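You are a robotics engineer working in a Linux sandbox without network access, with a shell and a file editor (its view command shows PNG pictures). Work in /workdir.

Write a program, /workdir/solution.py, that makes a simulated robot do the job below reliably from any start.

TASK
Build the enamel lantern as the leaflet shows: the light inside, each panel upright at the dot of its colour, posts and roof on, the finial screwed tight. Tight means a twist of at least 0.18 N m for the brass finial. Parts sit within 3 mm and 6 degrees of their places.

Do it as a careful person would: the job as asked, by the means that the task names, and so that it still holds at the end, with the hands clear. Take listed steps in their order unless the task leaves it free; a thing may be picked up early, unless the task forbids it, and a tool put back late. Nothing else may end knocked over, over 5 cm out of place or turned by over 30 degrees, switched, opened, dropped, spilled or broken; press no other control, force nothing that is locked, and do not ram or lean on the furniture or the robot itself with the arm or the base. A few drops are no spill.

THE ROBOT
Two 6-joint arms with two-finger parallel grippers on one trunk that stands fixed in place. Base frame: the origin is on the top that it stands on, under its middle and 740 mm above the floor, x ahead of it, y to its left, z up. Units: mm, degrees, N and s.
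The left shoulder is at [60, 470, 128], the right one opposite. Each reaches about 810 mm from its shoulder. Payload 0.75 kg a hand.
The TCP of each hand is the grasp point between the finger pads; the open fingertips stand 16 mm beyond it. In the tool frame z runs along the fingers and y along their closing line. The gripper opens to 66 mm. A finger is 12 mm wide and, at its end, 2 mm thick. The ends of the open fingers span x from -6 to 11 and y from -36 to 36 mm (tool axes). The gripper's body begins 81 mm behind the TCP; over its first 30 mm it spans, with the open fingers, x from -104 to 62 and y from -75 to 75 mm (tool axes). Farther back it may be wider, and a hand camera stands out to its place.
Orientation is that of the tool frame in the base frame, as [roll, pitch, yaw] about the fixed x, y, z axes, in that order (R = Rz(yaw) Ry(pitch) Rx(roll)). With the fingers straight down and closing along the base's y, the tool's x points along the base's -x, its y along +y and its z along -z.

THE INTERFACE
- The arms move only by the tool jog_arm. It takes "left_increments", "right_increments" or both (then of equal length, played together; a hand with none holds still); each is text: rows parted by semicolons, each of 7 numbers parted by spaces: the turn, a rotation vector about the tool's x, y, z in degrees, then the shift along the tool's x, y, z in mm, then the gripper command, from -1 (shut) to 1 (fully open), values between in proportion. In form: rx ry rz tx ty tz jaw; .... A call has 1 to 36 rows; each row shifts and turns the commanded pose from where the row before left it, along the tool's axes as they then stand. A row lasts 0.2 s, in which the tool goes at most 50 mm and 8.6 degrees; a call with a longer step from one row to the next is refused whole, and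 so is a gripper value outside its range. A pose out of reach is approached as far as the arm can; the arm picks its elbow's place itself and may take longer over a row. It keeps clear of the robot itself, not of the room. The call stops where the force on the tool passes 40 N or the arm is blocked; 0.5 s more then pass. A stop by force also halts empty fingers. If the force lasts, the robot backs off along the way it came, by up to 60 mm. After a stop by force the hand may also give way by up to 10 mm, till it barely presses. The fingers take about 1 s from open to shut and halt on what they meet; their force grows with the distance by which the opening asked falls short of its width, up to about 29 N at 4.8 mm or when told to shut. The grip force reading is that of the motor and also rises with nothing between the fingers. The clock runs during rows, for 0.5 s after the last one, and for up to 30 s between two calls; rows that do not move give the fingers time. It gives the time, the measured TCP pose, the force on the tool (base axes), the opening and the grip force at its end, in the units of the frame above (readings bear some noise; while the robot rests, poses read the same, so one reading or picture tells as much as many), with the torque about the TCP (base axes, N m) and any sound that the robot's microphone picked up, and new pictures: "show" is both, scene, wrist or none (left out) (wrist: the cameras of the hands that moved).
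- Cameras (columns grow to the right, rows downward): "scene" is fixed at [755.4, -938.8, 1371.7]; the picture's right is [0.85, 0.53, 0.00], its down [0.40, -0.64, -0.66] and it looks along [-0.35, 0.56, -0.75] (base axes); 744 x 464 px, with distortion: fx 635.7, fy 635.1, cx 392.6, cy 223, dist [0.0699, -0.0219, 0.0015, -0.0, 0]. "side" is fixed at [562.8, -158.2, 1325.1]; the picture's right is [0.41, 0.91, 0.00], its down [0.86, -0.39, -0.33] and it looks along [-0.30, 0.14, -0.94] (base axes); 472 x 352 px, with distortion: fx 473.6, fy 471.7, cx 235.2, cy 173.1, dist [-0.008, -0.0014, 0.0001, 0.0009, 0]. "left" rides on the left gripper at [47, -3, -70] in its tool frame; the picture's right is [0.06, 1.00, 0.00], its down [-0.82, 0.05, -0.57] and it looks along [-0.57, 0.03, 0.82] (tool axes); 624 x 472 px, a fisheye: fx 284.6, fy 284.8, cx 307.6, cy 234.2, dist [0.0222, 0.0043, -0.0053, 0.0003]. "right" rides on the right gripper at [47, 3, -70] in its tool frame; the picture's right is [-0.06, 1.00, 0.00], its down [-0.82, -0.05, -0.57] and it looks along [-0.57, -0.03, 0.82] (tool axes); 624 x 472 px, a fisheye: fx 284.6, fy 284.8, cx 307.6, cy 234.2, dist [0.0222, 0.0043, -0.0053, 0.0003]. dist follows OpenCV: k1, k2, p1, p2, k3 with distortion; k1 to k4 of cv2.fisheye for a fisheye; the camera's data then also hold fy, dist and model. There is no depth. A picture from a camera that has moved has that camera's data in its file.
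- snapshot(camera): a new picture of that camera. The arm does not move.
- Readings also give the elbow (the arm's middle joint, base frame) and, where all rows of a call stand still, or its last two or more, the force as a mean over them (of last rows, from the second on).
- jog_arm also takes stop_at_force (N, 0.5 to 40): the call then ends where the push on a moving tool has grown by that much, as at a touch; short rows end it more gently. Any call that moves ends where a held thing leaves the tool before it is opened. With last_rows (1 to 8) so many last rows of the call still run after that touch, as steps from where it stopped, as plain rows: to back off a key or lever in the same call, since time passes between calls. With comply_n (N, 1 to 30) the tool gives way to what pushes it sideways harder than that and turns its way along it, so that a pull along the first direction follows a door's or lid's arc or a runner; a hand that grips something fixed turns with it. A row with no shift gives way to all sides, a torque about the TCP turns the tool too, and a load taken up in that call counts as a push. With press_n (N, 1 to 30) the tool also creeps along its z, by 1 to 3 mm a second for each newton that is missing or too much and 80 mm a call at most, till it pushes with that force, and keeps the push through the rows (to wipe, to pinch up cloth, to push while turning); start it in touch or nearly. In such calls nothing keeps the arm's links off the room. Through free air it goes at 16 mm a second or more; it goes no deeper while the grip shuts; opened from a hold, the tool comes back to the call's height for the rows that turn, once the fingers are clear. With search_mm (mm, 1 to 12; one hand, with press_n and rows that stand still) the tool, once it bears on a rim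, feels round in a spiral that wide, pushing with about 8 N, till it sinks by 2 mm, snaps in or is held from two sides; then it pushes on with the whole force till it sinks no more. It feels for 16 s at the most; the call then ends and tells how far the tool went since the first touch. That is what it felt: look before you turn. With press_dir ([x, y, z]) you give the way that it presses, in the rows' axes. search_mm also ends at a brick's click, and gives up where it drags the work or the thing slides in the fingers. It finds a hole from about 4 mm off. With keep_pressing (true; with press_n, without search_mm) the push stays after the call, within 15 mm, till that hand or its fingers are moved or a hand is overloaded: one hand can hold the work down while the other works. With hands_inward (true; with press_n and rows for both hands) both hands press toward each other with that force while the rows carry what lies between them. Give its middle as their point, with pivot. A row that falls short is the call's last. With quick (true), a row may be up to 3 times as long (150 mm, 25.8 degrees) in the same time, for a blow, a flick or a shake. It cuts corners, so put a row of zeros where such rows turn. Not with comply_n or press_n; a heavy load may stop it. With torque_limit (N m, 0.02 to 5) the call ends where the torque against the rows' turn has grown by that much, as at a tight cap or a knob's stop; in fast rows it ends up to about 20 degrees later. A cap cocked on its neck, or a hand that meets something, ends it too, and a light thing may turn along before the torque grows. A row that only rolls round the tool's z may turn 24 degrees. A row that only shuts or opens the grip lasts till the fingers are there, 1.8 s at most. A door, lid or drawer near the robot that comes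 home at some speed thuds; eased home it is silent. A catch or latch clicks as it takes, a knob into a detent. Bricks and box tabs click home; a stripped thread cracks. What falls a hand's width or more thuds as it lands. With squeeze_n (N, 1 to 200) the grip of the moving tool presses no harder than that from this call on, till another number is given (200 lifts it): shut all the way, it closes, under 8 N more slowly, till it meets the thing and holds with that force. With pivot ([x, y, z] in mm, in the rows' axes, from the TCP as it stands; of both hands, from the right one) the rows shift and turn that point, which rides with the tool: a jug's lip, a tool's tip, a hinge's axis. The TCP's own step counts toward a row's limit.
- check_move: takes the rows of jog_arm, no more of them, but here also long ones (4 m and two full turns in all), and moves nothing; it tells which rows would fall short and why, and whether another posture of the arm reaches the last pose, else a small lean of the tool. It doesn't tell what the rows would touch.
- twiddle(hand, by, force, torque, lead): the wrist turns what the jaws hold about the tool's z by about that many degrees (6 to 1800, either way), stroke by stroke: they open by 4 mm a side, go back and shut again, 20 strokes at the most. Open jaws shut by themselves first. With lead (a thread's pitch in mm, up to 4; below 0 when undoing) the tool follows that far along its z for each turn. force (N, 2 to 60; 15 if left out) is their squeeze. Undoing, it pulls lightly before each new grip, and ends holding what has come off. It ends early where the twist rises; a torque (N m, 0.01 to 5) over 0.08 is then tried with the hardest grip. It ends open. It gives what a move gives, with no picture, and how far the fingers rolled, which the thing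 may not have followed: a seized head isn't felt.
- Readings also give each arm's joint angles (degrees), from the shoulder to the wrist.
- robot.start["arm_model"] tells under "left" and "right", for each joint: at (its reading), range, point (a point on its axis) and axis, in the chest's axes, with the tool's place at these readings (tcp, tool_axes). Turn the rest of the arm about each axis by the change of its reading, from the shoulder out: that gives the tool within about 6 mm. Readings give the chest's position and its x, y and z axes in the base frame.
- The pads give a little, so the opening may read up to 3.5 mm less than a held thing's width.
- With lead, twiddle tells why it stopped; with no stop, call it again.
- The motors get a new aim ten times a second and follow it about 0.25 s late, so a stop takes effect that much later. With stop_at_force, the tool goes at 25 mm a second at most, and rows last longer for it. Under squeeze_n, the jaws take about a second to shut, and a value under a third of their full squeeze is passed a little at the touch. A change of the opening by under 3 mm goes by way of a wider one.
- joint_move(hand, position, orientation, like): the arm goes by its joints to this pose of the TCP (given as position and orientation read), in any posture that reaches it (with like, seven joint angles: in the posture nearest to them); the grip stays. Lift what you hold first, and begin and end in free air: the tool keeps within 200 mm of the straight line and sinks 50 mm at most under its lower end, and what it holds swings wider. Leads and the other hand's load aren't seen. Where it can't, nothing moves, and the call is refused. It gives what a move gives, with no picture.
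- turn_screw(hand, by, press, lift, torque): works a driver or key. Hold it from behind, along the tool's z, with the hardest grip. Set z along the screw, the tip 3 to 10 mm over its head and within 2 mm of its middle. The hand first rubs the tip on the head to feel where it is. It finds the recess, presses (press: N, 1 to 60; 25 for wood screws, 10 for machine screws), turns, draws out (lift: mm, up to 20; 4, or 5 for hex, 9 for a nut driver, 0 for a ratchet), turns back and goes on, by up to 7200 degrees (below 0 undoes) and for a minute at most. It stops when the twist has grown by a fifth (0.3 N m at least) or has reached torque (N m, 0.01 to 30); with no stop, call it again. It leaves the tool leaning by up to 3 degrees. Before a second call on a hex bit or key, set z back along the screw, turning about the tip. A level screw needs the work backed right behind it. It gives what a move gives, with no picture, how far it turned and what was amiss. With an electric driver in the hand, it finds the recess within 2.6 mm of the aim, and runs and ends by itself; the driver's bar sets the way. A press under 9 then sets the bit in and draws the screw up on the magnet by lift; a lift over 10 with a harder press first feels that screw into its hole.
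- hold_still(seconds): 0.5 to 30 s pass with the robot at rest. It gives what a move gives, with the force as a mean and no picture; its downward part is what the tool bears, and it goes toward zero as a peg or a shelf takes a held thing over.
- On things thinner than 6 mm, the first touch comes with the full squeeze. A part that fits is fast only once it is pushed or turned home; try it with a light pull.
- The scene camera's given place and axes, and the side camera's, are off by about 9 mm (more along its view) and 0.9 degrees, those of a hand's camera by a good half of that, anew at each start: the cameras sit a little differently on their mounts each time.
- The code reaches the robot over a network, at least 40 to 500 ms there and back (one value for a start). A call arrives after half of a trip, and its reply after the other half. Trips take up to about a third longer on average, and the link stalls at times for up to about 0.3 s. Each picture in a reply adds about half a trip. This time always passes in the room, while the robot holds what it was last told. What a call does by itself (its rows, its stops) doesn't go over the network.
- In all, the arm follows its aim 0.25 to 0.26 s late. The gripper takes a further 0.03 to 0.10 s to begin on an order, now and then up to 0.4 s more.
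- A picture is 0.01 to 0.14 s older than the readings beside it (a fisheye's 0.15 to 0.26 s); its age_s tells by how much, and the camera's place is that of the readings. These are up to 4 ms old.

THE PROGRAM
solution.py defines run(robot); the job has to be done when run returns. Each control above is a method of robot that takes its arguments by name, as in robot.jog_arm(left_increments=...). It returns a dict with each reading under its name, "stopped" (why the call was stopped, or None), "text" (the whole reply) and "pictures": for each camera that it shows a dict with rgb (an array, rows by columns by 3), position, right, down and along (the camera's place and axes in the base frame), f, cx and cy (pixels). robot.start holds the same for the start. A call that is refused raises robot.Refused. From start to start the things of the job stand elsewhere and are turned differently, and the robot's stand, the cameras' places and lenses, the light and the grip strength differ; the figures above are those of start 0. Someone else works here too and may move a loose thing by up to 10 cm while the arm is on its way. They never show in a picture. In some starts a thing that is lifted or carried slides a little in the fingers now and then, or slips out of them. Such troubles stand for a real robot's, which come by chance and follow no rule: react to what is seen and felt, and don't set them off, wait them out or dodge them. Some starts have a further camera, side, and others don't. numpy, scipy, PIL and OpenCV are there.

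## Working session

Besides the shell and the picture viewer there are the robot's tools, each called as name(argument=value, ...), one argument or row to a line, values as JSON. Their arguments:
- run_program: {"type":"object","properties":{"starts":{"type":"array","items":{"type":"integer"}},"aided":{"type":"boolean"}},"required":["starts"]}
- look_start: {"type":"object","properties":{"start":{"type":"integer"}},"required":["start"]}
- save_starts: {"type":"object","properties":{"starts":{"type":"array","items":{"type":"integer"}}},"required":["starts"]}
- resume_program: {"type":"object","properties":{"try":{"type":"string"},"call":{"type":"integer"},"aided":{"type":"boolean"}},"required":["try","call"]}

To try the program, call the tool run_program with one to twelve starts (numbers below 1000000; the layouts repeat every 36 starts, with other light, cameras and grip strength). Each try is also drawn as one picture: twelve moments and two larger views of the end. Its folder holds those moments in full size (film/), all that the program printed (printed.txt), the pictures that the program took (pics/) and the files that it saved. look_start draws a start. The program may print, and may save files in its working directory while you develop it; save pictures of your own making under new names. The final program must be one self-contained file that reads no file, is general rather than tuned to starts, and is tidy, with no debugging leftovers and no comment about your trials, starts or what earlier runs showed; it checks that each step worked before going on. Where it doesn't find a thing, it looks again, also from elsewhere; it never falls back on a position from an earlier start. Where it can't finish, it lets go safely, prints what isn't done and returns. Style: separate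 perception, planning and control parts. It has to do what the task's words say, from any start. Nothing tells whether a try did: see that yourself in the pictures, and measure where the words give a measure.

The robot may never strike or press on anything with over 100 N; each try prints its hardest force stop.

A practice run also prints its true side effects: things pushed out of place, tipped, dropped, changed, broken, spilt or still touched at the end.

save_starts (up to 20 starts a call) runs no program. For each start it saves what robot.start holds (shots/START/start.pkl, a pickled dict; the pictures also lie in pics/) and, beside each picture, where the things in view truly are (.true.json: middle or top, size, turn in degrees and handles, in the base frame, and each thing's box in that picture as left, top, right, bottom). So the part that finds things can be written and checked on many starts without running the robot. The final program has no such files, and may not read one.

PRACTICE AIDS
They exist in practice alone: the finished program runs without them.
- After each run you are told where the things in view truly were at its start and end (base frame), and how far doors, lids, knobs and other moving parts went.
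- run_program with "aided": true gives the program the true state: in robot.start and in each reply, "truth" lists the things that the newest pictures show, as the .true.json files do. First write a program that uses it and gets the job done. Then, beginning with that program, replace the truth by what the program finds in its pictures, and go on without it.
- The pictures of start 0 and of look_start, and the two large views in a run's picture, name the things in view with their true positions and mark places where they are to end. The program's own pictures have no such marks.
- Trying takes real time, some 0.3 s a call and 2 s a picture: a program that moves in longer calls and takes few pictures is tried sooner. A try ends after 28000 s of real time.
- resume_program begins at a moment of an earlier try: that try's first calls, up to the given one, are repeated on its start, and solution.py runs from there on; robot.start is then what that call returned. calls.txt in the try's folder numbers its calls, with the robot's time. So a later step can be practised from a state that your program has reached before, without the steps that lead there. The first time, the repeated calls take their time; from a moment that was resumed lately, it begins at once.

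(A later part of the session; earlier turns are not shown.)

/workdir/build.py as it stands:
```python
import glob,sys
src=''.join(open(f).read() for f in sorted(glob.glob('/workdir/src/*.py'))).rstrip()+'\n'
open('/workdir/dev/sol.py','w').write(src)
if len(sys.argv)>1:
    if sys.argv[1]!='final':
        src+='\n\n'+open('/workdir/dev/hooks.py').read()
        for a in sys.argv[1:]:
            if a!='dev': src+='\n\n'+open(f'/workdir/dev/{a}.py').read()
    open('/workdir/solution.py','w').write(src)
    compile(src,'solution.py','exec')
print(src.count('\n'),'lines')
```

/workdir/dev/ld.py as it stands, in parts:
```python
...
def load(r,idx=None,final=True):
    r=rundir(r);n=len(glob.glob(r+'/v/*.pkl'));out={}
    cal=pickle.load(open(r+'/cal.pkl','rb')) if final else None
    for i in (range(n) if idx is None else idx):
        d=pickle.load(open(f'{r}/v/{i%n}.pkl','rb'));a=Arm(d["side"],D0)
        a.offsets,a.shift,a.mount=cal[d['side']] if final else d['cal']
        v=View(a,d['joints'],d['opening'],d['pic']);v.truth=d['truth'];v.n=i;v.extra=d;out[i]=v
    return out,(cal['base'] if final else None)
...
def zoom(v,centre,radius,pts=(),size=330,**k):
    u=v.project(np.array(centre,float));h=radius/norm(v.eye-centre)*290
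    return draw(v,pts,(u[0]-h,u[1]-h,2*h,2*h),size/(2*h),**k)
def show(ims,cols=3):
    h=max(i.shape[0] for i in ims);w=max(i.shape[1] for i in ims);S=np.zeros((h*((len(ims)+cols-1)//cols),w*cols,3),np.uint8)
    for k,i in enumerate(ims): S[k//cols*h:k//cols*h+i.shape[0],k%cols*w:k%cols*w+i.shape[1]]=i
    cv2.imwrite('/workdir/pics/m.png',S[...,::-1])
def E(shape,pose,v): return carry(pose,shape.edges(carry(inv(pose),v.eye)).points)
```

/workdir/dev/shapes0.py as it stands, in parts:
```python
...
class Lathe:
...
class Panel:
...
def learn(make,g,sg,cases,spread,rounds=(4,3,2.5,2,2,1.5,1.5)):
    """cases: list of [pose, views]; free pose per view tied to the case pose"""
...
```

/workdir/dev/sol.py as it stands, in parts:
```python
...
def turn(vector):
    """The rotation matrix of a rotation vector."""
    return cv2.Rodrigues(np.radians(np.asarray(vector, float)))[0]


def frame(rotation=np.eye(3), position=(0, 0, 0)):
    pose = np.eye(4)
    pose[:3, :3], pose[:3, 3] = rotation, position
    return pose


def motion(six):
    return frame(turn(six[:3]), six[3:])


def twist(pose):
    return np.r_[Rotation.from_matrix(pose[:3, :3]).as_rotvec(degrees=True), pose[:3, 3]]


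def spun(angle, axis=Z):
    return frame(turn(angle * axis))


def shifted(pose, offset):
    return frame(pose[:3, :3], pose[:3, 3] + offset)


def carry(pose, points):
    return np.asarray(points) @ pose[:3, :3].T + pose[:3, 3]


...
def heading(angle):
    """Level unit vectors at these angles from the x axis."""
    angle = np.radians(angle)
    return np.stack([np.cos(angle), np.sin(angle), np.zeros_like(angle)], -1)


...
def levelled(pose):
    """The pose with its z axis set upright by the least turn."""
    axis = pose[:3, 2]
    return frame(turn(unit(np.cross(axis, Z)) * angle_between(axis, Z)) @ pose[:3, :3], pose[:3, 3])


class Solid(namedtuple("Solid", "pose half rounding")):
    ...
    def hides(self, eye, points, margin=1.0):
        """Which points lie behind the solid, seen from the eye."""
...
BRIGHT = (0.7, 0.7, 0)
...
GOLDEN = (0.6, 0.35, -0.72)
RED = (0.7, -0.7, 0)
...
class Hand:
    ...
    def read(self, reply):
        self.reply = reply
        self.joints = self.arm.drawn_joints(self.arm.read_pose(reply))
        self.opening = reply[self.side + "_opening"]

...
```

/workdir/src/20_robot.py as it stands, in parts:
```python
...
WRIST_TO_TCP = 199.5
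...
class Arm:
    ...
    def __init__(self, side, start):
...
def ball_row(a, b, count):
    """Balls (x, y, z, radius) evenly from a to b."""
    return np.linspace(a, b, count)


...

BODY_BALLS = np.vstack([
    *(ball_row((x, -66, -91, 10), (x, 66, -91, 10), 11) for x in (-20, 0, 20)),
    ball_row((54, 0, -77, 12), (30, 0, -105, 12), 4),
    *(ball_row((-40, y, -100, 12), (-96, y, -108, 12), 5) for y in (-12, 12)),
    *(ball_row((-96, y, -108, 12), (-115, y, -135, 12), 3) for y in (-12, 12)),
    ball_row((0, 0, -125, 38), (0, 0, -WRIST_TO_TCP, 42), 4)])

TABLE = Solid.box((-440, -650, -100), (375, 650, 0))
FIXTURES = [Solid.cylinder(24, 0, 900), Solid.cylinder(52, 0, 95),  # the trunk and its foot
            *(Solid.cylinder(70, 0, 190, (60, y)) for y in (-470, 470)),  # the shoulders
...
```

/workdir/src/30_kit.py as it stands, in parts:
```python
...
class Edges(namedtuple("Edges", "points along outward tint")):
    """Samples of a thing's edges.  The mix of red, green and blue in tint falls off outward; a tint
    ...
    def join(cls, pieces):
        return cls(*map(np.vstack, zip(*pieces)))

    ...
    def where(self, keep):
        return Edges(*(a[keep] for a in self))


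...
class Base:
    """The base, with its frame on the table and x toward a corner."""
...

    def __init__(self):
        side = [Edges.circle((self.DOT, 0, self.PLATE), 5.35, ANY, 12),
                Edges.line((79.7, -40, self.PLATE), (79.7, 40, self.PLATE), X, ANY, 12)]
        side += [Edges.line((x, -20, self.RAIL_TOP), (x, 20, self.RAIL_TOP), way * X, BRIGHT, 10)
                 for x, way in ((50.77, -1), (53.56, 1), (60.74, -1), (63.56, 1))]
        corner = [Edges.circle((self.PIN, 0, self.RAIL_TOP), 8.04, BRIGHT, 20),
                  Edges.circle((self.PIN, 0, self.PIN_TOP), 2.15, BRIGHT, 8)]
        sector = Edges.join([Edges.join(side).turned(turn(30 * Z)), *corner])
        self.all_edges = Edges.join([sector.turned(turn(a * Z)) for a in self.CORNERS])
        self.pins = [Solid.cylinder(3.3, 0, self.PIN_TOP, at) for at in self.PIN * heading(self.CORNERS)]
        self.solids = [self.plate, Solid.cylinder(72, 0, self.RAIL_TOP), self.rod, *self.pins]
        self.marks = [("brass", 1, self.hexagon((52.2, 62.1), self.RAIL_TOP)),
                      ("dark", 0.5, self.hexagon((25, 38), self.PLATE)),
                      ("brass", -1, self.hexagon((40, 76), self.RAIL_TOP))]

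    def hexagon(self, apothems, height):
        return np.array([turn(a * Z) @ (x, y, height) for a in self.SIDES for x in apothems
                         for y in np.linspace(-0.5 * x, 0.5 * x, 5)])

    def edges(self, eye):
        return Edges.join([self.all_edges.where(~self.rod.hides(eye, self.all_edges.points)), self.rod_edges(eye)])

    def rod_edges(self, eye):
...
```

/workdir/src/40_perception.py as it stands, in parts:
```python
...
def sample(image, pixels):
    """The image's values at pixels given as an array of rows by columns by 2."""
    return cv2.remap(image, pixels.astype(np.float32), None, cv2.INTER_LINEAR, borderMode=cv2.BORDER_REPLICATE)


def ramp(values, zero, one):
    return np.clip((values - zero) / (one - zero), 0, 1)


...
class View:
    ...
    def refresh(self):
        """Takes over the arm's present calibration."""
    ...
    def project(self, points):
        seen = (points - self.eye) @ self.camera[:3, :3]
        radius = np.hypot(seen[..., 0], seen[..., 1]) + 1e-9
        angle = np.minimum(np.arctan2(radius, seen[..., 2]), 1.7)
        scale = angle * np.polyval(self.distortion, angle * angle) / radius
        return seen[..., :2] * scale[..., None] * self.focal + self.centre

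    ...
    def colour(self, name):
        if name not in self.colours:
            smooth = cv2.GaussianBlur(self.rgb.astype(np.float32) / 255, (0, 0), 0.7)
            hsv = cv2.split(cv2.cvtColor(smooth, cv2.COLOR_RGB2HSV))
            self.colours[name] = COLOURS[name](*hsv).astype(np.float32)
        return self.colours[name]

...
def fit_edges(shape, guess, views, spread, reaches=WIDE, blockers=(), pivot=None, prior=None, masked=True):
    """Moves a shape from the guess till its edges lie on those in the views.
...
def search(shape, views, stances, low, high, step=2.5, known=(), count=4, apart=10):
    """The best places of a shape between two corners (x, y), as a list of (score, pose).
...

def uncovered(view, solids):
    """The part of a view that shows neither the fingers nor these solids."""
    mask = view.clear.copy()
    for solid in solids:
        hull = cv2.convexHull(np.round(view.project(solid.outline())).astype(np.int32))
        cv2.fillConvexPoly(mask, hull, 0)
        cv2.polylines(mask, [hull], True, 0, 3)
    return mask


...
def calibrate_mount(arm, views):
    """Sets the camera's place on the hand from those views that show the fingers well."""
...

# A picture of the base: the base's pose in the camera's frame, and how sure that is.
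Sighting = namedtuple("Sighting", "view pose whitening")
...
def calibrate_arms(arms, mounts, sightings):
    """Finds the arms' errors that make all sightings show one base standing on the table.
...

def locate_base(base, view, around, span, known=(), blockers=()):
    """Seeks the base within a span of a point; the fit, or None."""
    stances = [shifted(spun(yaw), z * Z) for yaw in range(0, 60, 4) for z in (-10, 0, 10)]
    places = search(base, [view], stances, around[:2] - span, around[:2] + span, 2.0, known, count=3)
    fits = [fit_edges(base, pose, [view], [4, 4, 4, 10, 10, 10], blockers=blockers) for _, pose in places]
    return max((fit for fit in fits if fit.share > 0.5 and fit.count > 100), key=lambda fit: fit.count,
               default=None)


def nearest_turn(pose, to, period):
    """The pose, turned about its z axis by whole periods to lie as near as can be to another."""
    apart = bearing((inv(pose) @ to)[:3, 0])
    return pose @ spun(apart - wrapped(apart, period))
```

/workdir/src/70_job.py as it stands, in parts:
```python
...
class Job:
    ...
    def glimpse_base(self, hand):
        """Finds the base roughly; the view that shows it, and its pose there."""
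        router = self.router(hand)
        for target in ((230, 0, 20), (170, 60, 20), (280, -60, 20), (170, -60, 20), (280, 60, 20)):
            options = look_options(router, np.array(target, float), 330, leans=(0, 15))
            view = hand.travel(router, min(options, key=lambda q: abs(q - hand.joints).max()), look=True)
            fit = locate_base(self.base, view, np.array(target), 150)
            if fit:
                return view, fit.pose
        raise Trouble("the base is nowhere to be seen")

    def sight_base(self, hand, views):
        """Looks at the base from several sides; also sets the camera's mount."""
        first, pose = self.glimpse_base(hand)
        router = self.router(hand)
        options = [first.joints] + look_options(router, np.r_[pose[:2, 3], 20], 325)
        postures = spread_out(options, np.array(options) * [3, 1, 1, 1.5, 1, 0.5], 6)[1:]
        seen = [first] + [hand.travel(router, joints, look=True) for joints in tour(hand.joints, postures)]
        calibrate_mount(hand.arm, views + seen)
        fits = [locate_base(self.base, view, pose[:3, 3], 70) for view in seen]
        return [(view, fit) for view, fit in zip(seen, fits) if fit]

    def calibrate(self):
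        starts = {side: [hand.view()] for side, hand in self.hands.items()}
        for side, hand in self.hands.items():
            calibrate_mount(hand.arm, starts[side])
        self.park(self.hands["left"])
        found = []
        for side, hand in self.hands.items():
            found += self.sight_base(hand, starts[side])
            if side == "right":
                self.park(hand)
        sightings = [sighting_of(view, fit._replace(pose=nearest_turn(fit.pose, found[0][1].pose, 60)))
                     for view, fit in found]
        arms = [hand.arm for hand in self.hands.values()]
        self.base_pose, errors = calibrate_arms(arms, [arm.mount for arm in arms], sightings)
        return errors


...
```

View /workdir/pics/m.png

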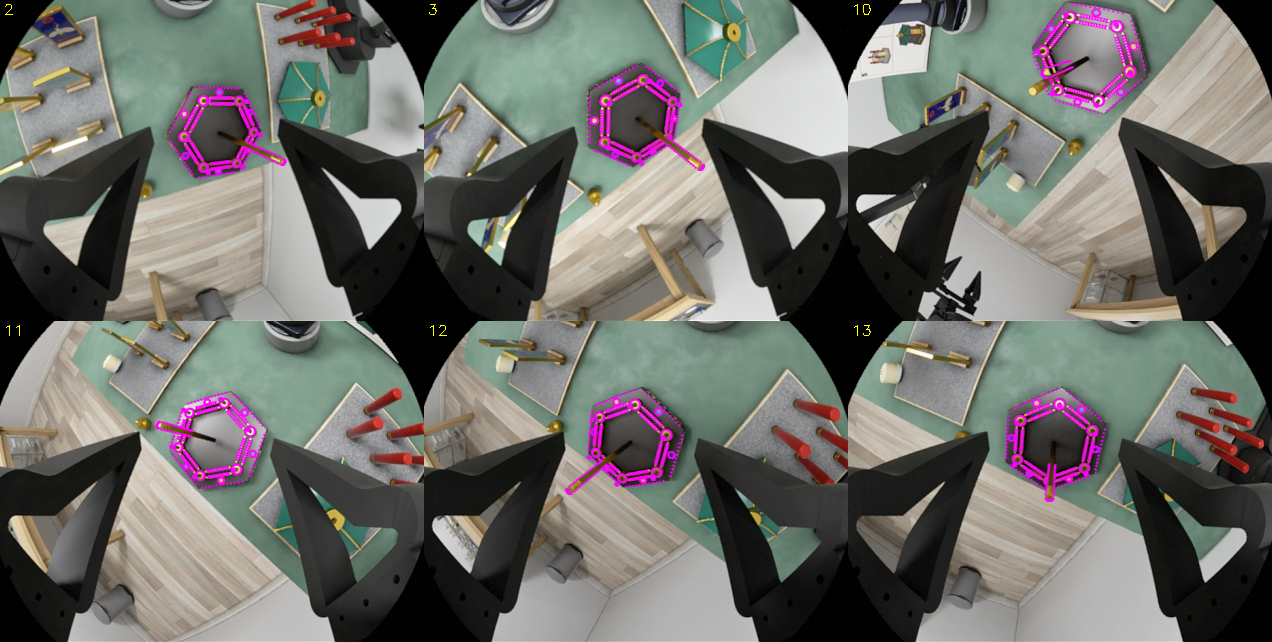

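```bash
cd /workdir; cat > dev/ed.py <<'E'
def sub(f,a,b,n=1):
    f='/workdir/'+f if not f.startswith('/') else f
    s=open(f).read();assert a in s,(f,a);assert n==0 or s.count(a)==n,(f,a,s.count(a));open(f,'w').write(s.replace(a,b))
def between(f,a,b,new):
    """replace from marker a up to (not including) marker b"""
    f='/workdir/'+f;s=open(f).read();i=s.index(a);j=s.index(b,i+1) if b else len(s);open(f,'w').write(s[:i]+new+s[j:])
E
cd dev; python3 - <<'E'
from ed import *
between('src/20_robot.py','BODY_BALLS','TABLE =','''BODY_BALLS = np.vstack([
    *(ball_row((x, -66, -87, 10), (x, 66, -87, 10), 11) for x in (-8, 8)),  # the fingers' rail
    ball_row((51, 0, -82, 11), (20, 0, -86, 6), 4),  # the camera
    *(ball_row((-32, y, -95, 10), (-32, y, -125, 10), 3) for y in (-14, 14)),  # the motor
    *(ball_row((-103, y, -103, 9), (-70, y, -121, 11), 4) for y in (-14, 0, 14)),  # the box on its bracket
    *(ball_row((-112, y, -115, 9), (-45, y, -128, 9), 5) for y in (-14, 14)),
    ball_row((-5, 0, -125, 34), (-5, 0, -WRIST_TO_TCP, 42), 4)])

''')
sub('src/30_kit.py','''    def __init__(self):
        side''','''    def __init__(self, with_rod=True):
        self.with_rod, self.middle = with_rod, self.RAIL_TOP * Z
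        side''')
sub('src/30_kit.py','''        return Edges.join([self.all_edges.where(~self.rod.hides(eye, self.all_edges.points)), self.rod_edges(eye)])
''','''        low = self.all_edges.where(~self.rod.hides(eye, self.all_edges.points))
        return Edges.join([low, self.rod_edges(eye)]) if self.with_rod else low
''')
between('src/30_kit.py','        self.marks =','    def hexagon','''        self.marks = [("gleam", 1, self.hexagon((52.2, 62.1), self.RAIL_TOP)),
                      ("gleam", -1, self.hexagon((42, 57.15, 70), self.RAIL_TOP)),
                      ("brass", 0.3, self.hexagon((52.2, 62.1), self.RAIL_TOP)),
                      ("grey", 0.3, self.hexagon((30, 42, 75), self.PLATE))]

''')
between('src/40_perception.py','    "dark"','}','''    "gleam": lambda h, s, v: ramp(v - cv2.GaussianBlur(v, (0, 0), 3), -0.02, 0.12),
    "grey": lambda h, s, v: np.maximum(ramp(s, 0.22, 0.12), ramp(v, 0.3, 0.2)),
''')
sub('src/40_perception.py','''def uncovered(''','''def polish(shape, pose, views, spread, known=()):
    """Shakes a pose, less and less, toward where the shape's marks score best: (score, pose)."""
    masks = [uncovered(view, known) for view in views]
    pivot = pose @ frame(position=shape.middle)
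    chance = np.random.default_rng(0)
    centre, width = np.zeros(6), np.array(spread, float)
    for _ in range(10):
        trials = chance.normal(centre, width, (160, 6))
        turns = Rotation.from_rotvec(trials[:, :3], degrees=True).as_matrix()
        scores = -0.004 * ((trials / spread) ** 2).sum(1)
        for name, weight, points in shape.marks:
            moved = carry(pivot, (points - shape.middle) @ turns.transpose(0, 2, 1) + trials[:, None, 3:])
            pixels = [view.project(moved) for view in views]
            seen = [sample(mask, p) for mask, p in zip(masks, pixels)]
            shown = sum(s * sample(view.colour(name), p) for view, p, s in zip(views, pixels, seen))
            scores += weight * (shown / np.maximum(sum(seen), 1)).mean(1)
        best = np.argsort(scores)[-16:]
        centre, width = trials[best].mean(0), 0.35 * width + 0.75 * trials[best].std(0)
    return scores[best].mean(), pivot @ motion(centre) @ frame(position=-shape.middle)


def uncovered(''')
between('src/40_perception.py','def locate_base','def nearest_turn','''def spot_base(view, around, span):
    """Seeks the bare base within a span of a point, with an arm not yet calibrated: a fit, or None."""
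    base = Base(with_rod=False)
    stances = [shifted(spun(yaw), z * Z) for yaw in range(0, 60, 4) for z in (-15, 0, 15)]
    for _, pose in search(base, [view], stances, around[:2] - span, around[:2] + span, 2.0, count=5):
        pose = polish(base, pose, [view], [4, 4, 2, 3, 3, 6])[1]
        fit = fit_edges(base, pose, [view], [4, 4, 4, 10, 10, 10], (4, 3, 3, 2, 2, 1.5, 1.5))
        if fit.share > 0.7 and fit.count > 150:
            return fit
    return None


''')
between('src/40_perception.py','# A picture of the base','def spot_base','''def calibrate_arms(arms, views, fits):
    """Sets the arms' errors so that all views show one base standing on the table.

    Returns that base's pose and how far each view is from it, in standard deviations."""
    mounts = [arm.mount for arm in arms]
    base = levelled(fits[0].pose)
    base[2, 3] = 0
    for floor in (0.7, 0.09, 0.09):
        seen = [inv(view.camera) @ nearest_turn(fit.pose, base, 60) for view, fit in zip(views, fits)]
        noise = np.diag(np.square([floor, floor, 0.06, 0.3, 0.3, 0.35]))
        whitening = [inv(np.linalg.cholesky(inv(fit.information) + noise)) for fit in fits]
        base, errors = adjust_arms(arms, mounts, base, list(zip(views, seen, whitening)))
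        for view in views:
            view.refresh()
        fits = [fit_edges(Base(), base, [view], [1, 1, 1, 3, 3, 3]) for view in views]
    return base, errors


def adjust_arms(arms, mounts, base, sightings):
    """The least-squares step of calibrate_arms."""
    spread = np.array([1.5, 0.7, 0.5, 2.5, 1.2, 4, 1, 1, 2, 0.15, 0.15, 0.15, 0.5, 0.5, 0.8])

    def apply(values):
        for arm, mount, own in zip(arms, mounts, values[3:].reshape(len(arms), -1) * spread):
            arm.offsets, arm.shift, arm.mount = own[:6], own[6:9], mount @ motion(own[9:])
        return base @ motion([0, 0, *values[:3], 0])

    def misses(values):
        moved = apply(values)
        return np.array([whitening @ twist(inv(view.arm.pose(view.joints) @ view.arm.mount @ pose) @ moved)
                         for view, pose, whitening in sightings])

    values = np.zeros(3 + len(arms) * len(spread))
    for loss in ("linear", "soft_l1", "cauchy"):
        values = least_squares(lambda v: np.r_[misses(v).ravel(), v[3:]], values, loss=loss, f_scale=2.5,
                               max_nfev=8).x
    errors = norm(misses(values), axis=1)
    return apply(values), errors


''')
sub('src/70_job.py','locate_base(self.base, view, np.array(target), 150)','spot_base(view, np.array(target), 150)')
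sub('src/70_job.py','locate_base(self.base, view, pose[:3, 3], 70)','spot_base(view, pose[:3, 3], 70)')
between('src/70_job.py','        sightings = [','        return errors','''        self.base_pose, errors = calibrate_arms([hand.arm for hand in self.hands.values()], *zip(*found))
''')
E
python3 ../build.py; cat > t15.py <<'E'
from ld import *
for r in('010_start24','010_start28','010_start5','009_start16','009_start7','009_start3'):
    V,b=load(r,final=False);n=4 if r[-2:]=='24' else 2;t=time.time()
    arms={s:[v.arm for v in V.values() if v.arm.side==s][0] for s in('right','left')}
    for v in V.values(): v.arm=arms[v.arm.side]
    vs=[V[i] for i in range(2,n+12)]
    for s,a in arms.items(): calibrate_mount(a,[v for v in vs if v.arm is a])
    F=[(v,spot_base(v,np.array([230,0,0]),150)) for v in vs];print(r,[f and round(f.share,2) for v,f in F])
    b,e=calibrate_arms(list(arms.values()),*zip(*[x for x in F if x[1]]));print('   ',twist(b)[2:5],e,round(time.time()-t,1))
    pickle.dump({s:(a.offsets,a.shift,a.mount) for s,a in arms.items()}|{'base':b},open(f'../runs/{r}/cal.pkl','wb'))
E
python3 t15.py
```

```text
964 lines
010_start24 [0.84, 0.85, 0.84, 0.8, 0.9, 0.9, 0.88, 0.9, 0.92, 0.92, 0.89, 0.92, 0.91, 0.9]
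    [ 20.89 267.16  24.27] [1.54 0.84 0.6  1.63 2.93 1.15 1.06 1.53 1.6  1.98 1.36 1.52 2.21 1.44] 7.8
010_start28 [0.94, 0.93, 0.92, 0.94, 0.88, 0.92, 0.92, 0.89, 0.92, 0.93, 0.91, 0.93]
    [ 25.3  177.03 -25.1 ] [3.24 1.97 3.78 2.04 2.6  1.7  1.04 1.48 0.92 0.83 0.99 1.17] 6.7
010_start5 [0.93, 0.92, 0.91, 0.91, 0.94, 0.88, 0.91, 0.92, 0.91, 0.94, 0.94, 0.93]
    [ 27.08 166.87 -11.23] [2.87 1.25 3.65 2.22 2.27 1.52 1.81 0.66 1.46 0.75 1.71 1.33] 6.7
009_start16 [0.91, 0.89, 0.93, 0.91, 0.94, 0.92, 0.89, 0.89, 0.9, 0.89, 0.9, 0.89]
    [ 35.41 231.25  10.08] [1.39 2.29 0.67 1.33 1.79 1.23 7.64 1.52 2.75 2.7  3.75 4.18] 6.5
009_start7 [0.91, 0.89, 0.89, 0.86, 0.91, 0.91, 0.93, 0.88, 0.91, 0.92, 0.92, 0.93]
    [ 40.26 174.15  26.57] [2.71 0.92 2.01 3.47 3.02 1.77 5.94 5.62 2.51 4.5  1.51 2.64] 6.6
009_start3 [0.85, 0.87, 0.9, 0.87, 0.87, 0.89, 0.84, 0.85, 0.84, 0.85, 0.86, 0.83]
    [ 40.81 158.93  31.92] [2.58 2.5  3.44 2.13 1.59 2.22 3.11 5.06 1.49 3.12 1.13 3.46] 6.1
```

```bash
cd /workdir/dev; python3 - <<'E'
from ed import *
sub('src/40_perception.py','4, 1, 1, 2, 0.15','4, 4, 4, 3, 0.15')
E
python3 ../build.py; python3 t15.py | grep '^ '; cat > t14.py <<'E'
from shapes0 import *
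V,b=load('010_start28');W,b2=load('010_start5');ims=[]
dv=b[:3,3]-(180,-25,0);dw=b2[:3,3]-(174,-13,0)
def lying(c,yaw,mid): return frame(turn(yaw*Z)@turn(90*Y),c)@frame(position=(0,0,-mid))
def out(make,g,items,mid,rad,sel):
    for k in sel:
        P,v,_=items[k];ims.append(zoom(v,carry(P,mid*Z),rad,[(E(make(g),P,v),(255,0,255))],size=260,r=12))
def best(shape,poses,views,spread): return max((fit_edges(shape,p,views,spread,(12,9,7,5,4,3,2)) for p in poses),key=lambda f:f.share).pose
def at(d,x,y,z,yaw=0): return frame(turn(yaw*Z),d+(x,y,z))
mk=lambda g:Lathe([(0,0),(g[0],0),(g[0],g[1]),(g[2],g[3]),(g[2],g[4]),(g[5],g[6]),(g[7],g[8]),(g[9],g[10]),(g[11],g[12]),(g[13],g[14]),(0,g[14]+.3)],GOLDEN)
g=[11.3,3.5,13.4,6.5,16.5,10.7,20,6,23,8.3,28.5,5,35,1.5,38.5]
ws=[W[i] for i in(22,23,24)];sp=[20,20,1,5,5,5]
cs=[[best(mk(g),[lying(dw+(339,-132,13),y,19.5) for y in range(0,360,20)],ws,sp),ws],[at(dv,337,-192,0),[V[22],V[23],V[24]]]]
g,it=learn(mk,g,[1.5]*15,cs,sp)
mk=lambda g:Lathe([(0,0),(g[0],0),(g[0],g[1]),(g[2],g[1]+.1),(g[3],g[4]),(g[5],g[6]),(g[7],g[8]),(0,g[8]+.01)],BRIGHT,[(g[9],g[8],(0,1),(-1,0),BRIGHT),(g[0],g[1],(1,0),(0,-1),(.5,.3,-.8))])
g=[19.4,8,19,18.8,31,17.5,34,8,37,4.4]
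vs=[V[i] for i in(25,26,27,28)];ws=[W[i] for i in(25,26,27,28)]
cs=[[best(mk(g),[lying(dv+(265,-357,19),y,18.5) for y in range(0,360,20)],vs,sp),vs],[best(mk(g),[frame(turn(25*heading(y)),dw+(304,-334,25))@frame(position=(0,0,-18.5)) for y in range(0,360,30)],ws,sp),ws]]
g,it=learn(mk,g,[1.5]*10,cs,sp);out(mk,g,it,19,34,[0,2])
mk=lambda g:Lathe([(0,0),(g[0],0),(g[0],g[1]),(g[2],g[3]),(0,g[3])],RED,[(g[0],g[4],(1,0),(0,-1),(0,1,0)),(g[0],g[5],(1,0),(0,1),(0,1,0))])
g=[8,104,7,105,5,14]
cs=[[at(d,x,y,10),[U[i] for i in(32,33,34)]] for U,d in((V,dv),(W,dw)) for x,y in((95,195),(95,255),(95,315))]
g,it=learn(mk,g,[1,1,1,1,2,2],cs,[.2,.2,.1,5,5,.2]);out(mk,g,it,52,65,[3,4])
mk=lambda g:Panel(g);g=[23,3,114,19.5,53.5,2.8]
cs=[[at(dv,200,-190,10,90),[V[29],V[30],V[31]]],[at(dv,200,-280,10,90),[V[29],V[30],V[31]]],[at(dw,203,-189,10,90),[W[29],W[30],W[31]]]]
g,it=learn(mk,g,[1,1,.3,1,1,1],cs,[.5,.5,2,5,5,.3]);out(mk,g,it,57,65,[0,2,7])
mk=Roof;g=[13,14.4,18.7,24.5,31.6,1.3,81,10,17,46,4.6,36,8]
cs=[[at(dv,239,251,10,81),[V[i] for i in(35,36,37,38)]],[at(dw,204,224,10,87),[W[i] for i in(35,36,37,38)]]]
g,it=learn(mk,g,[3]*13,cs,[.2,.2,3,5,5,.1]);out(mk,g,it,25,95,[0,2,5]);print(dv,dw)
show(ims,5)
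E
python3 t14.py
```

```text
964 lines
    [ 20.87 267.09  24.25] [1.49 0.79 0.56 1.68 2.92 1.11 1.07 1.5  1.62 1.91 1.37 1.53 2.26 1.45] 7.2
    [ 25.4  176.96 -24.94] [3.22 1.97 3.82 2.02 2.58 1.67 1.02 1.46 0.95 0.8  1.03 1.17] 6.1
    [ 27.09 166.47 -11.16] [3.14 1.43 3.49 2.03 2.26 1.22 1.76 0.49 1.43 0.82 1.79 1.22] 6.1
    [ 35.38 230.82   9.88] [1.33 2.35 0.83 1.26 1.67 0.99 7.6  1.19 2.7  2.91 3.76 4.02] 6.0
    [ 40.22 175.03  26.68] [2.81 0.85 2.06 3.67 2.92 1.37 5.95 4.97 2.25 4.37 1.74 3.19] 5.8
    [ 40.85 158.89  32.02] [2.78 2.45 3.53 2.19 1.61 2.36 2.91 5.09 1.48 3.07 1.09 3.56] 6.3
[10.67, 1.87, 13.03, 6.59, 15.32, 12.14, 18.37, 6.25, 22.99, 8.48, 28.62, 5.58, 34.76, 1.13, 38.95] [0.86 0.91 0.76 0.58 0.7  0.7 ]
[[-21.2, 89.3, 20.8, 317.8, -136.5, 15.4], [0.4, -9.2, 0.1, 335.3, -192.3, 4.1]]
[19.74, 8.13, 19.45, 19.34, 32.2, 18.02, 34.35, 9.2, 37.81, 4.59] [0.74 0.96 0.82 0.77 0.98 0.92 0.95 0.  ]
[[80.7, 64.1, -78.0, 264.7, -339.0, 21.4], [27.0, -0.2, -0.1, 301.7, -321.3, 10.0]]
[7.74, 102.35, 6.76, 104.18, 5.19, 14.25] [0.72 0.59 0.75 0.82 0.69 0.72 0.74 0.77 0.71 0.61 0.66 0.77 0.66 0.68 0.   0.78 0.8  0.61]
[[-0.1, 0.1, 0.0, 95.2, 195.6, 10.2], [0.0, 0.1, 0.0, 96.2, 255.8, 10.2], [-0.1, 0.1, 0.0, 97.4, 315.9, 10.2], [0.1, 0.3, -0.0, 88.3, 197.0, 11.7], [0.1, -0.1, -0.0, 87.1, 257.0, 10.9], [0.2, -0.2, -0.0, 86.8, 316.9, 11.4]]
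[22.18, 3.5, 115.87, 20.19, 52.7, 1.9] [0.64 0.74 0.55 0.62 0.77 0.52 0.39 0.34 0.  ]
[[-0.1, -1.5, 83.9, 196.0, -189.8, 9.0], [-0.2, -0.4, 88.9, 193.8, -281.7, 5.8], [1.8, 1.5, 89.1, 192.2, -185.6, 9.0]]
[12.79, 14.47, 18.86, 24.69, 31.74, 1.27, 81.3, 10.09, 16.99, 45.97, 4.68, 33.74, 10.62] [0.8  0.88 0.86 0.84 0.89 0.82 0.81 0.  ]
[[0.1, 0.3, 80.6, 240.1, 249.4, 10.2], [-0.2, -0.1, 87.6, 196.8, 226.4, 10.9]]
[-3.04  0.06 -0.  ] [-7.53  1.84 -0.  ]
```

View /workdir/pics/m.png

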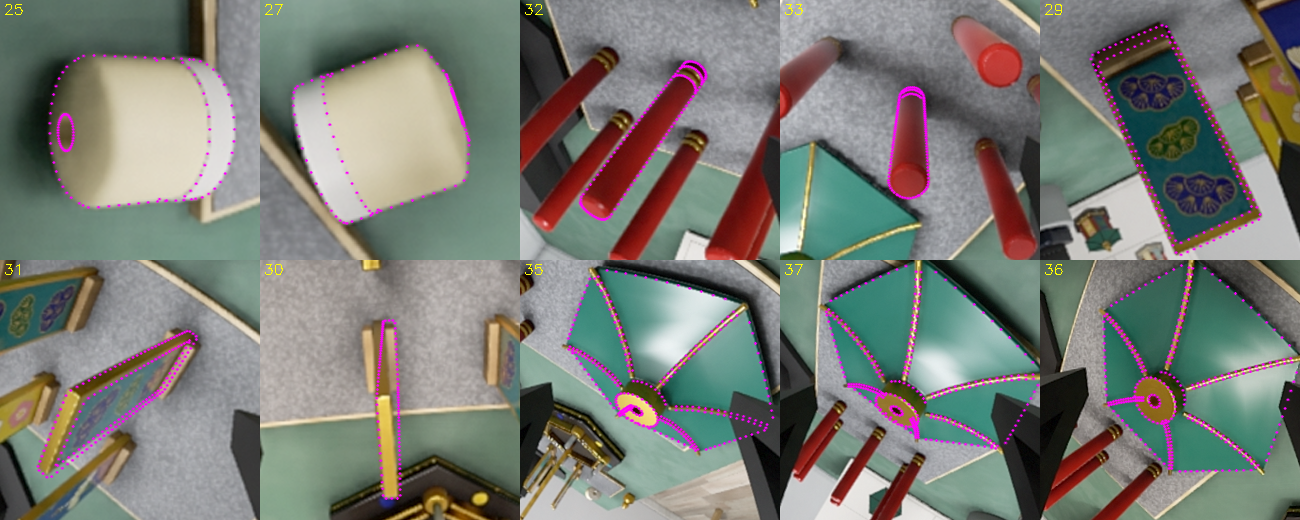

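```bash
cd /workdir; ls; ls src dev; cat build.py; cat src/00* src/10* src/20*
```

```text
build.py
dev
pics
runs
shots
solution.py
src
start0
summ.py
summ2.py
dev:
V.npy
__pycache__
crop.py
d16.pkl
ed.py
edge0.py
fits7.pkl
hooks.py
kin0.py
ld.py
lib0.py
mount.pkl
mounts7.pkl
shapes0.py
sheet.py
sol.py
t1.py
t10.py
t11.py
t12.py
t13.py
t14.py
t15.py
t16.py
t17.py
t18.py
t2.py
t3.py
t4.py
t5.py
t6.py
t7.py
t8.py
t9.py
v0.py
x1.py

src:
10_geometry.py
20_robot.py
30_kit.py
40_perception.py
50_planning.py
60_control.py
70_job.py
import glob,sys
src=''.join(open(f).read() for f in sorted(glob.glob('/workdir/src/*.py'))).rstrip()+'\n'
open('/workdir/dev/sol.py','w').write(src)
if len(sys.argv)>1:
    if sys.argv[1]!='final':
        src+='\n\n'+open('/workdir/dev/hooks.py').read()
        for a in sys.argv[1:]:
            if a!='dev': src+='\n\n'+open(f'/workdir/dev/{a}.py').read()
    open('/workdir/solution.py','w').write(src)
    compile(src,'solution.py','exec')
print(src.count('\n'),'lines')
"""Builds the enamel lantern with two arms, guided by their hand cameras.

The file has five parts: geometry, models (of the robot and of the kit), perception, planning and
control; the job at the end ties them together.  Units are mm, degrees, N and s.  A pose is a 4 x 4
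matrix, and a twist is six numbers: a rotation vector, then a shift.
"""
import itertools
from collections import namedtuple
from dataclasses import dataclass, field

import cv2
import numpy as np
from numpy.linalg import inv, norm
from scipy.optimize import least_squares
from scipy.spatial.transform import Rotation


class Trouble(Exception):
    """A step did not work out; the text says what was seen or felt."""


# ----------------------------------------------------------------------------------------------
# Geometry
# ----------------------------------------------------------------------------------------------

X, Y, Z = np.eye(3)


def turn(vector):
    """The rotation matrix of a rotation vector."""
    return cv2.Rodrigues(np.radians(np.asarray(vector, float)))[0]


def frame(rotation=np.eye(3), position=(0, 0, 0)):
    pose = np.eye(4)
    pose[:3, :3], pose[:3, 3] = rotation, position
    return pose


def motion(six):
    return frame(turn(six[:3]), six[3:])


def twist(pose):
    return np.r_[Rotation.from_matrix(pose[:3, :3]).as_rotvec(degrees=True), pose[:3, 3]]


def spun(angle, axis=Z):
    return frame(turn(angle * axis))


def shifted(pose, offset):
    return frame(pose[:3, :3], pose[:3, 3] + offset)


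def carry(pose, points):
    return np.asarray(points) @ pose[:3, :3].T + pose[:3, 3]


def unit(vectors):
    return vectors / (norm(vectors, axis=-1, keepdims=True) + 1e-12)


def heading(angle):
    """Level unit vectors at these angles from the x axis."""
    angle = np.radians(angle)
    return np.stack([np.cos(angle), np.sin(angle), np.zeros_like(angle)], -1)


def bearing(vector):
    return np.degrees(np.arctan2(vector[1], vector[0]))


def angle_between(a, b):
    return np.degrees(np.arctan2(norm(np.cross(a, b)), np.dot(a, b)))


def wrapped(angle, period=360):
    return (angle + period / 2) % period - period / 2


def levelled(pose):
    """The pose with its z axis set upright by the least turn."""
    axis = pose[:3, 2]
    return frame(turn(unit(np.cross(axis, Z)) * angle_between(axis, Z)) @ pose[:3, :3], pose[:3, 3])


class Solid(namedtuple("Solid", "pose half rounding")):
    """A box about its pose whose upright edges are rounded, so that it can also be a cylinder."""

    @classmethod
    def box(cls, low, high):
        low, high = np.array(low, float), np.array(high, float)
        return cls(frame(position=(low + high) / 2), (high - low) / 2, 0)

    @classmethod
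    def cylinder(cls, radius, bottom, top, at=(0, 0)):
        half = np.array([radius, radius, (top - bottom) / 2])
        return cls(frame(position=(at[0], at[1], (top + bottom) / 2)), half, radius)

    def moved(self, pose):
        return Solid(pose @ self.pose, self.half, self.rounding)

    def local(self, points):
        return (points - self.pose[:3, 3]) @ self.pose[:3, :3]

    def distance(self, points):
        """How far the points lie outside; negative inside."""
        over = abs(self.local(points)) - self.half
        x, y, z = over[..., 0] + self.rounding, over[..., 1] + self.rounding, over[..., 2]
        side = (np.hypot(np.maximum(x, 0), np.maximum(y, 0)) + np.minimum(np.maximum(x, y), 0)
                - self.rounding)
        return np.hypot(np.maximum(side, 0), np.maximum(z, 0)) + np.minimum(np.maximum(side, z), 0)

    def hides(self, eye, points, margin=1.0):
        """Which points lie behind the solid, seen from the eye."""
        start = self.local(eye)
        rays = self.local(points) - start + 1e-9
        half = self.half + margin
        low, high = (-half - start) / rays, (half - start) / rays
        enter = np.maximum(np.minimum(low, high).max(1), 0)
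        leave = np.minimum(np.maximum(low, high).min(1), 1 - 3 / norm(rays, axis=1))
        hidden = enter < leave
        if self.rounding:
            nearest = np.clip(-(rays[:, :2] @ start[:2]) / (rays[:, :2] ** 2).sum(1), enter, leave)
            hidden &= norm(start[:2] + nearest[:, None] * rays[:, :2], axis=1) < half[0]
        return hidden

    def outline(self):
        """Points whose convex hull is the solid."""
        if self.rounding:
            ring = self.rounding * heading(np.arange(0, 360, 30))
            points = np.vstack([ring + self.half[2] * Z, ring - self.half[2] * Z])
        else:
            points = np.array(list(itertools.product((-1, 1), repeat=3))) * self.half
        return carry(self.pose, points)


# ----------------------------------------------------------------------------------------------
# Model of the robot
# ----------------------------------------------------------------------------------------------

UPPER_ARM = np.array([60.0, 0.0, 300.0])
FOREARM = 300.0
WRIST_TO_TCP = 199.5
FULL_OPENING = 66.0
PAD = np.array([4.5, 0.0, 12.0])  # where the fingers bear on a thing, in the tool frame

# The part of the joints' ranges that is used: off their stops, the stretched arm and the straight wrist.
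JOINT_LOW = np.array([-120, -80, 30, -115, 20, -168])
JOINT_HIGH = np.array([120, 66, 165, 115, 121, 168])

# One finger's corners in the tool frame; y counts outward from its pad.
FINGER = {"heel": (-23.28, 6.12, -45.05), "far tip": (-0.99, -0.13, 15.87),
          "near tip": (10.1, -0.05, 15.98), "nail": (9.35, 3.6, 12.47), "back": (18.05, 22.96, -31.24),
          "window 1": (9.99, 6.93, -43.3), "window 2": (6.21, 5.23, -24.27),
          "window 3": (-2.96, 7.63, -55.55), "window 4": (8.02, 7.43, -55.57)}


def tool_rotation(yaw, lean=0.0, roll=0.0):
    """Fingers down, the camera looking toward the yaw; leaning tips the fingers back toward it."""
    return turn(yaw * Z) @ np.diag([-1.0, 1.0, -1.0]) @ turn(lean * Y) @ turn(roll * X)


class Arm:
    """An arm's kinematics, with the errors of its readings and of its camera's mount."""

    def __init__(self, side, start):
        self.side = side
        self.sign = 1 if side == "right" else -1
        self.shoulder = np.array([60.0, -470.0 * self.sign, 128.0])
        self.offsets = np.zeros(6)
        self.shift = np.zeros(3)
        picture = start["pictures"][side]
        axes = Rotation.from_matrix(np.c_[picture["right"], picture["down"], picture["along"]])
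        self.mount = inv(self.read_pose(start)) @ frame(axes.as_matrix(), picture["position"])

    def read_pose(self, reply):
        rotation = Rotation.from_euler("xyz", reply[self.side + "_orientation"], degrees=True)
        return frame(rotation.as_matrix(), reply[self.side + "_position"])

    def links(self, joints):
        """The upper arm's corner, the elbow, the wrist and the tool's pose, by the drawing."""
        upper = turn(self.sign * joints[0] * Z) @ turn(joints[1] * Y)
        lower = upper @ turn(joints[2] * Y)
        tool = (lower @ turn(self.sign * joints[3] * Z) @ turn(joints[4] * Y)
                @ turn(self.sign * joints[5] * Z))
        elbow = self.shoulder + upper @ UPPER_ARM
        wrist = elbow + FOREARM * lower[:, 2]
        return self.shoulder + UPPER_ARM[2] * upper[:, 2], elbow, wrist, frame(tool, wrist + WRIST_TO_TCP * tool[:, 2])

    def drawn_pose(self, joints):
        return self.links(joints)[-1]

    def drawn_joints(self, pose):
        """The inverse of drawn_pose; beyond reach the arm comes out stretched."""
        wrist = pose[:3, 3] - WRIST_TO_TCP * pose[:3, 2] - self.shoulder
        upper = norm(UPPER_ARM)
        kink = np.arctan2(UPPER_ARM[0], UPPER_ARM[2])
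        bend = np.arccos(np.clip((wrist @ wrist - upper ** 2 - FOREARM ** 2) / (2 * upper * FOREARM), -1, 1))
        rise = (np.arctan2(norm(wrist[:2]), wrist[2]) - kink
                - np.arctan2(FOREARM * np.sin(bend), upper + FOREARM * np.cos(bend)))
        swing, rise, bend = bearing(wrist), np.degrees(rise), np.degrees(bend + kink)
        rest = (turn(swing * Z) @ turn((rise + bend) * Y)).T @ pose[:3, :3]
        return np.array([self.sign * swing, rise, bend, self.sign * bearing(rest[:, 2]),
                         np.degrees(np.arccos(np.clip(rest[2, 2], -1, 1))),
                         self.sign * bearing((-rest[2, 0], rest[2, 1]))])

    def pose(self, joints):
        """Where the tool truly is at these readings."""
        return shifted(self.drawn_pose(joints + self.offsets), self.shift)

    def joints(self, pose, spare=0.0):
        """The readings at which the tool truly has this pose; None where that is out of range."""
        joints = self.drawn_joints(shifted(pose, -self.shift)) - self.offsets
        joints[5] = wrapped(joints[5])
        if np.all(joints >= JOINT_LOW + spare) and np.all(joints <= JOINT_HIGH - spare):
            return joints
        return None


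def ball_row(a, b, count):
    """Balls (x, y, z, radius) evenly from a to b."""
    return np.linspace(a, b, count)


def finger_balls(opening):
    one = np.vstack([ball_row((0.2, 1.1, 14.8, 1.2), (-21, 10, -45, 4), 14),
                     ball_row((8.9, 1.1, 14.8, 1.2), (15, 10, -45, 4), 14),
                     ball_row((1, 2.5, 11, 1.5), (-14, 19, -32, 4), 8),
                     ball_row((8.2, 2.5, 11, 1.5), (14.5, 19, -32, 4), 8),
                     ball_row((-14, 20, -48, 14), (14, 20, -48, 14), 3),
                     ball_row((-14, 20, -68, 14), (14, 20, -68, 14), 3)]) + [0, opening / 2, 0, 0]
    return np.vstack([one, one * [1, -1, 1, 1]])


BODY_BALLS = np.vstack([
    *(ball_row((x, -66, -87, 10), (x, 66, -87, 10), 11) for x in (-8, 8)),  # the fingers' rail
    ball_row((51, 0, -82, 11), (20, 0, -86, 6), 4),  # the camera
    *(ball_row((-32, y, -95, 10), (-32, y, -125, 10), 3) for y in (-14, 14)),  # the motor
    *(ball_row((-103, y, -103, 9), (-70, y, -121, 11), 4) for y in (-14, 0, 14)),  # the box on its bracket
    *(ball_row((-112, y, -115, 9), (-45, y, -128, 9), 5) for y in (-14, 14)),
    ball_row((-5, 0, -125, 34), (-5, 0, -WRIST_TO_TCP, 42), 4)])

TABLE = Solid.box((-440, -650, -100), (375, 650, 0))
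FIXTURES = [Solid.cylinder(24, 0, 900), Solid.cylinder(52, 0, 95),  # the trunk and its foot
            *(Solid.cylinder(70, 0, 190, (60, y)) for y in (-470, 470)),  # the shoulders
            *(Solid.cylinder(112, 0, 22, (60, y)) for y in (-470, 470)),  # their feet
            Solid.box((-440, -230, 0), (-100, 230, 320)),  # the leaflet
            Solid.box((-500, 640, 0), (900, 700, 900)), Solid.box((-500, -900, 0), (-300, 700, 900))]  # walls

cat: 'src/00*': No such file or directory
```

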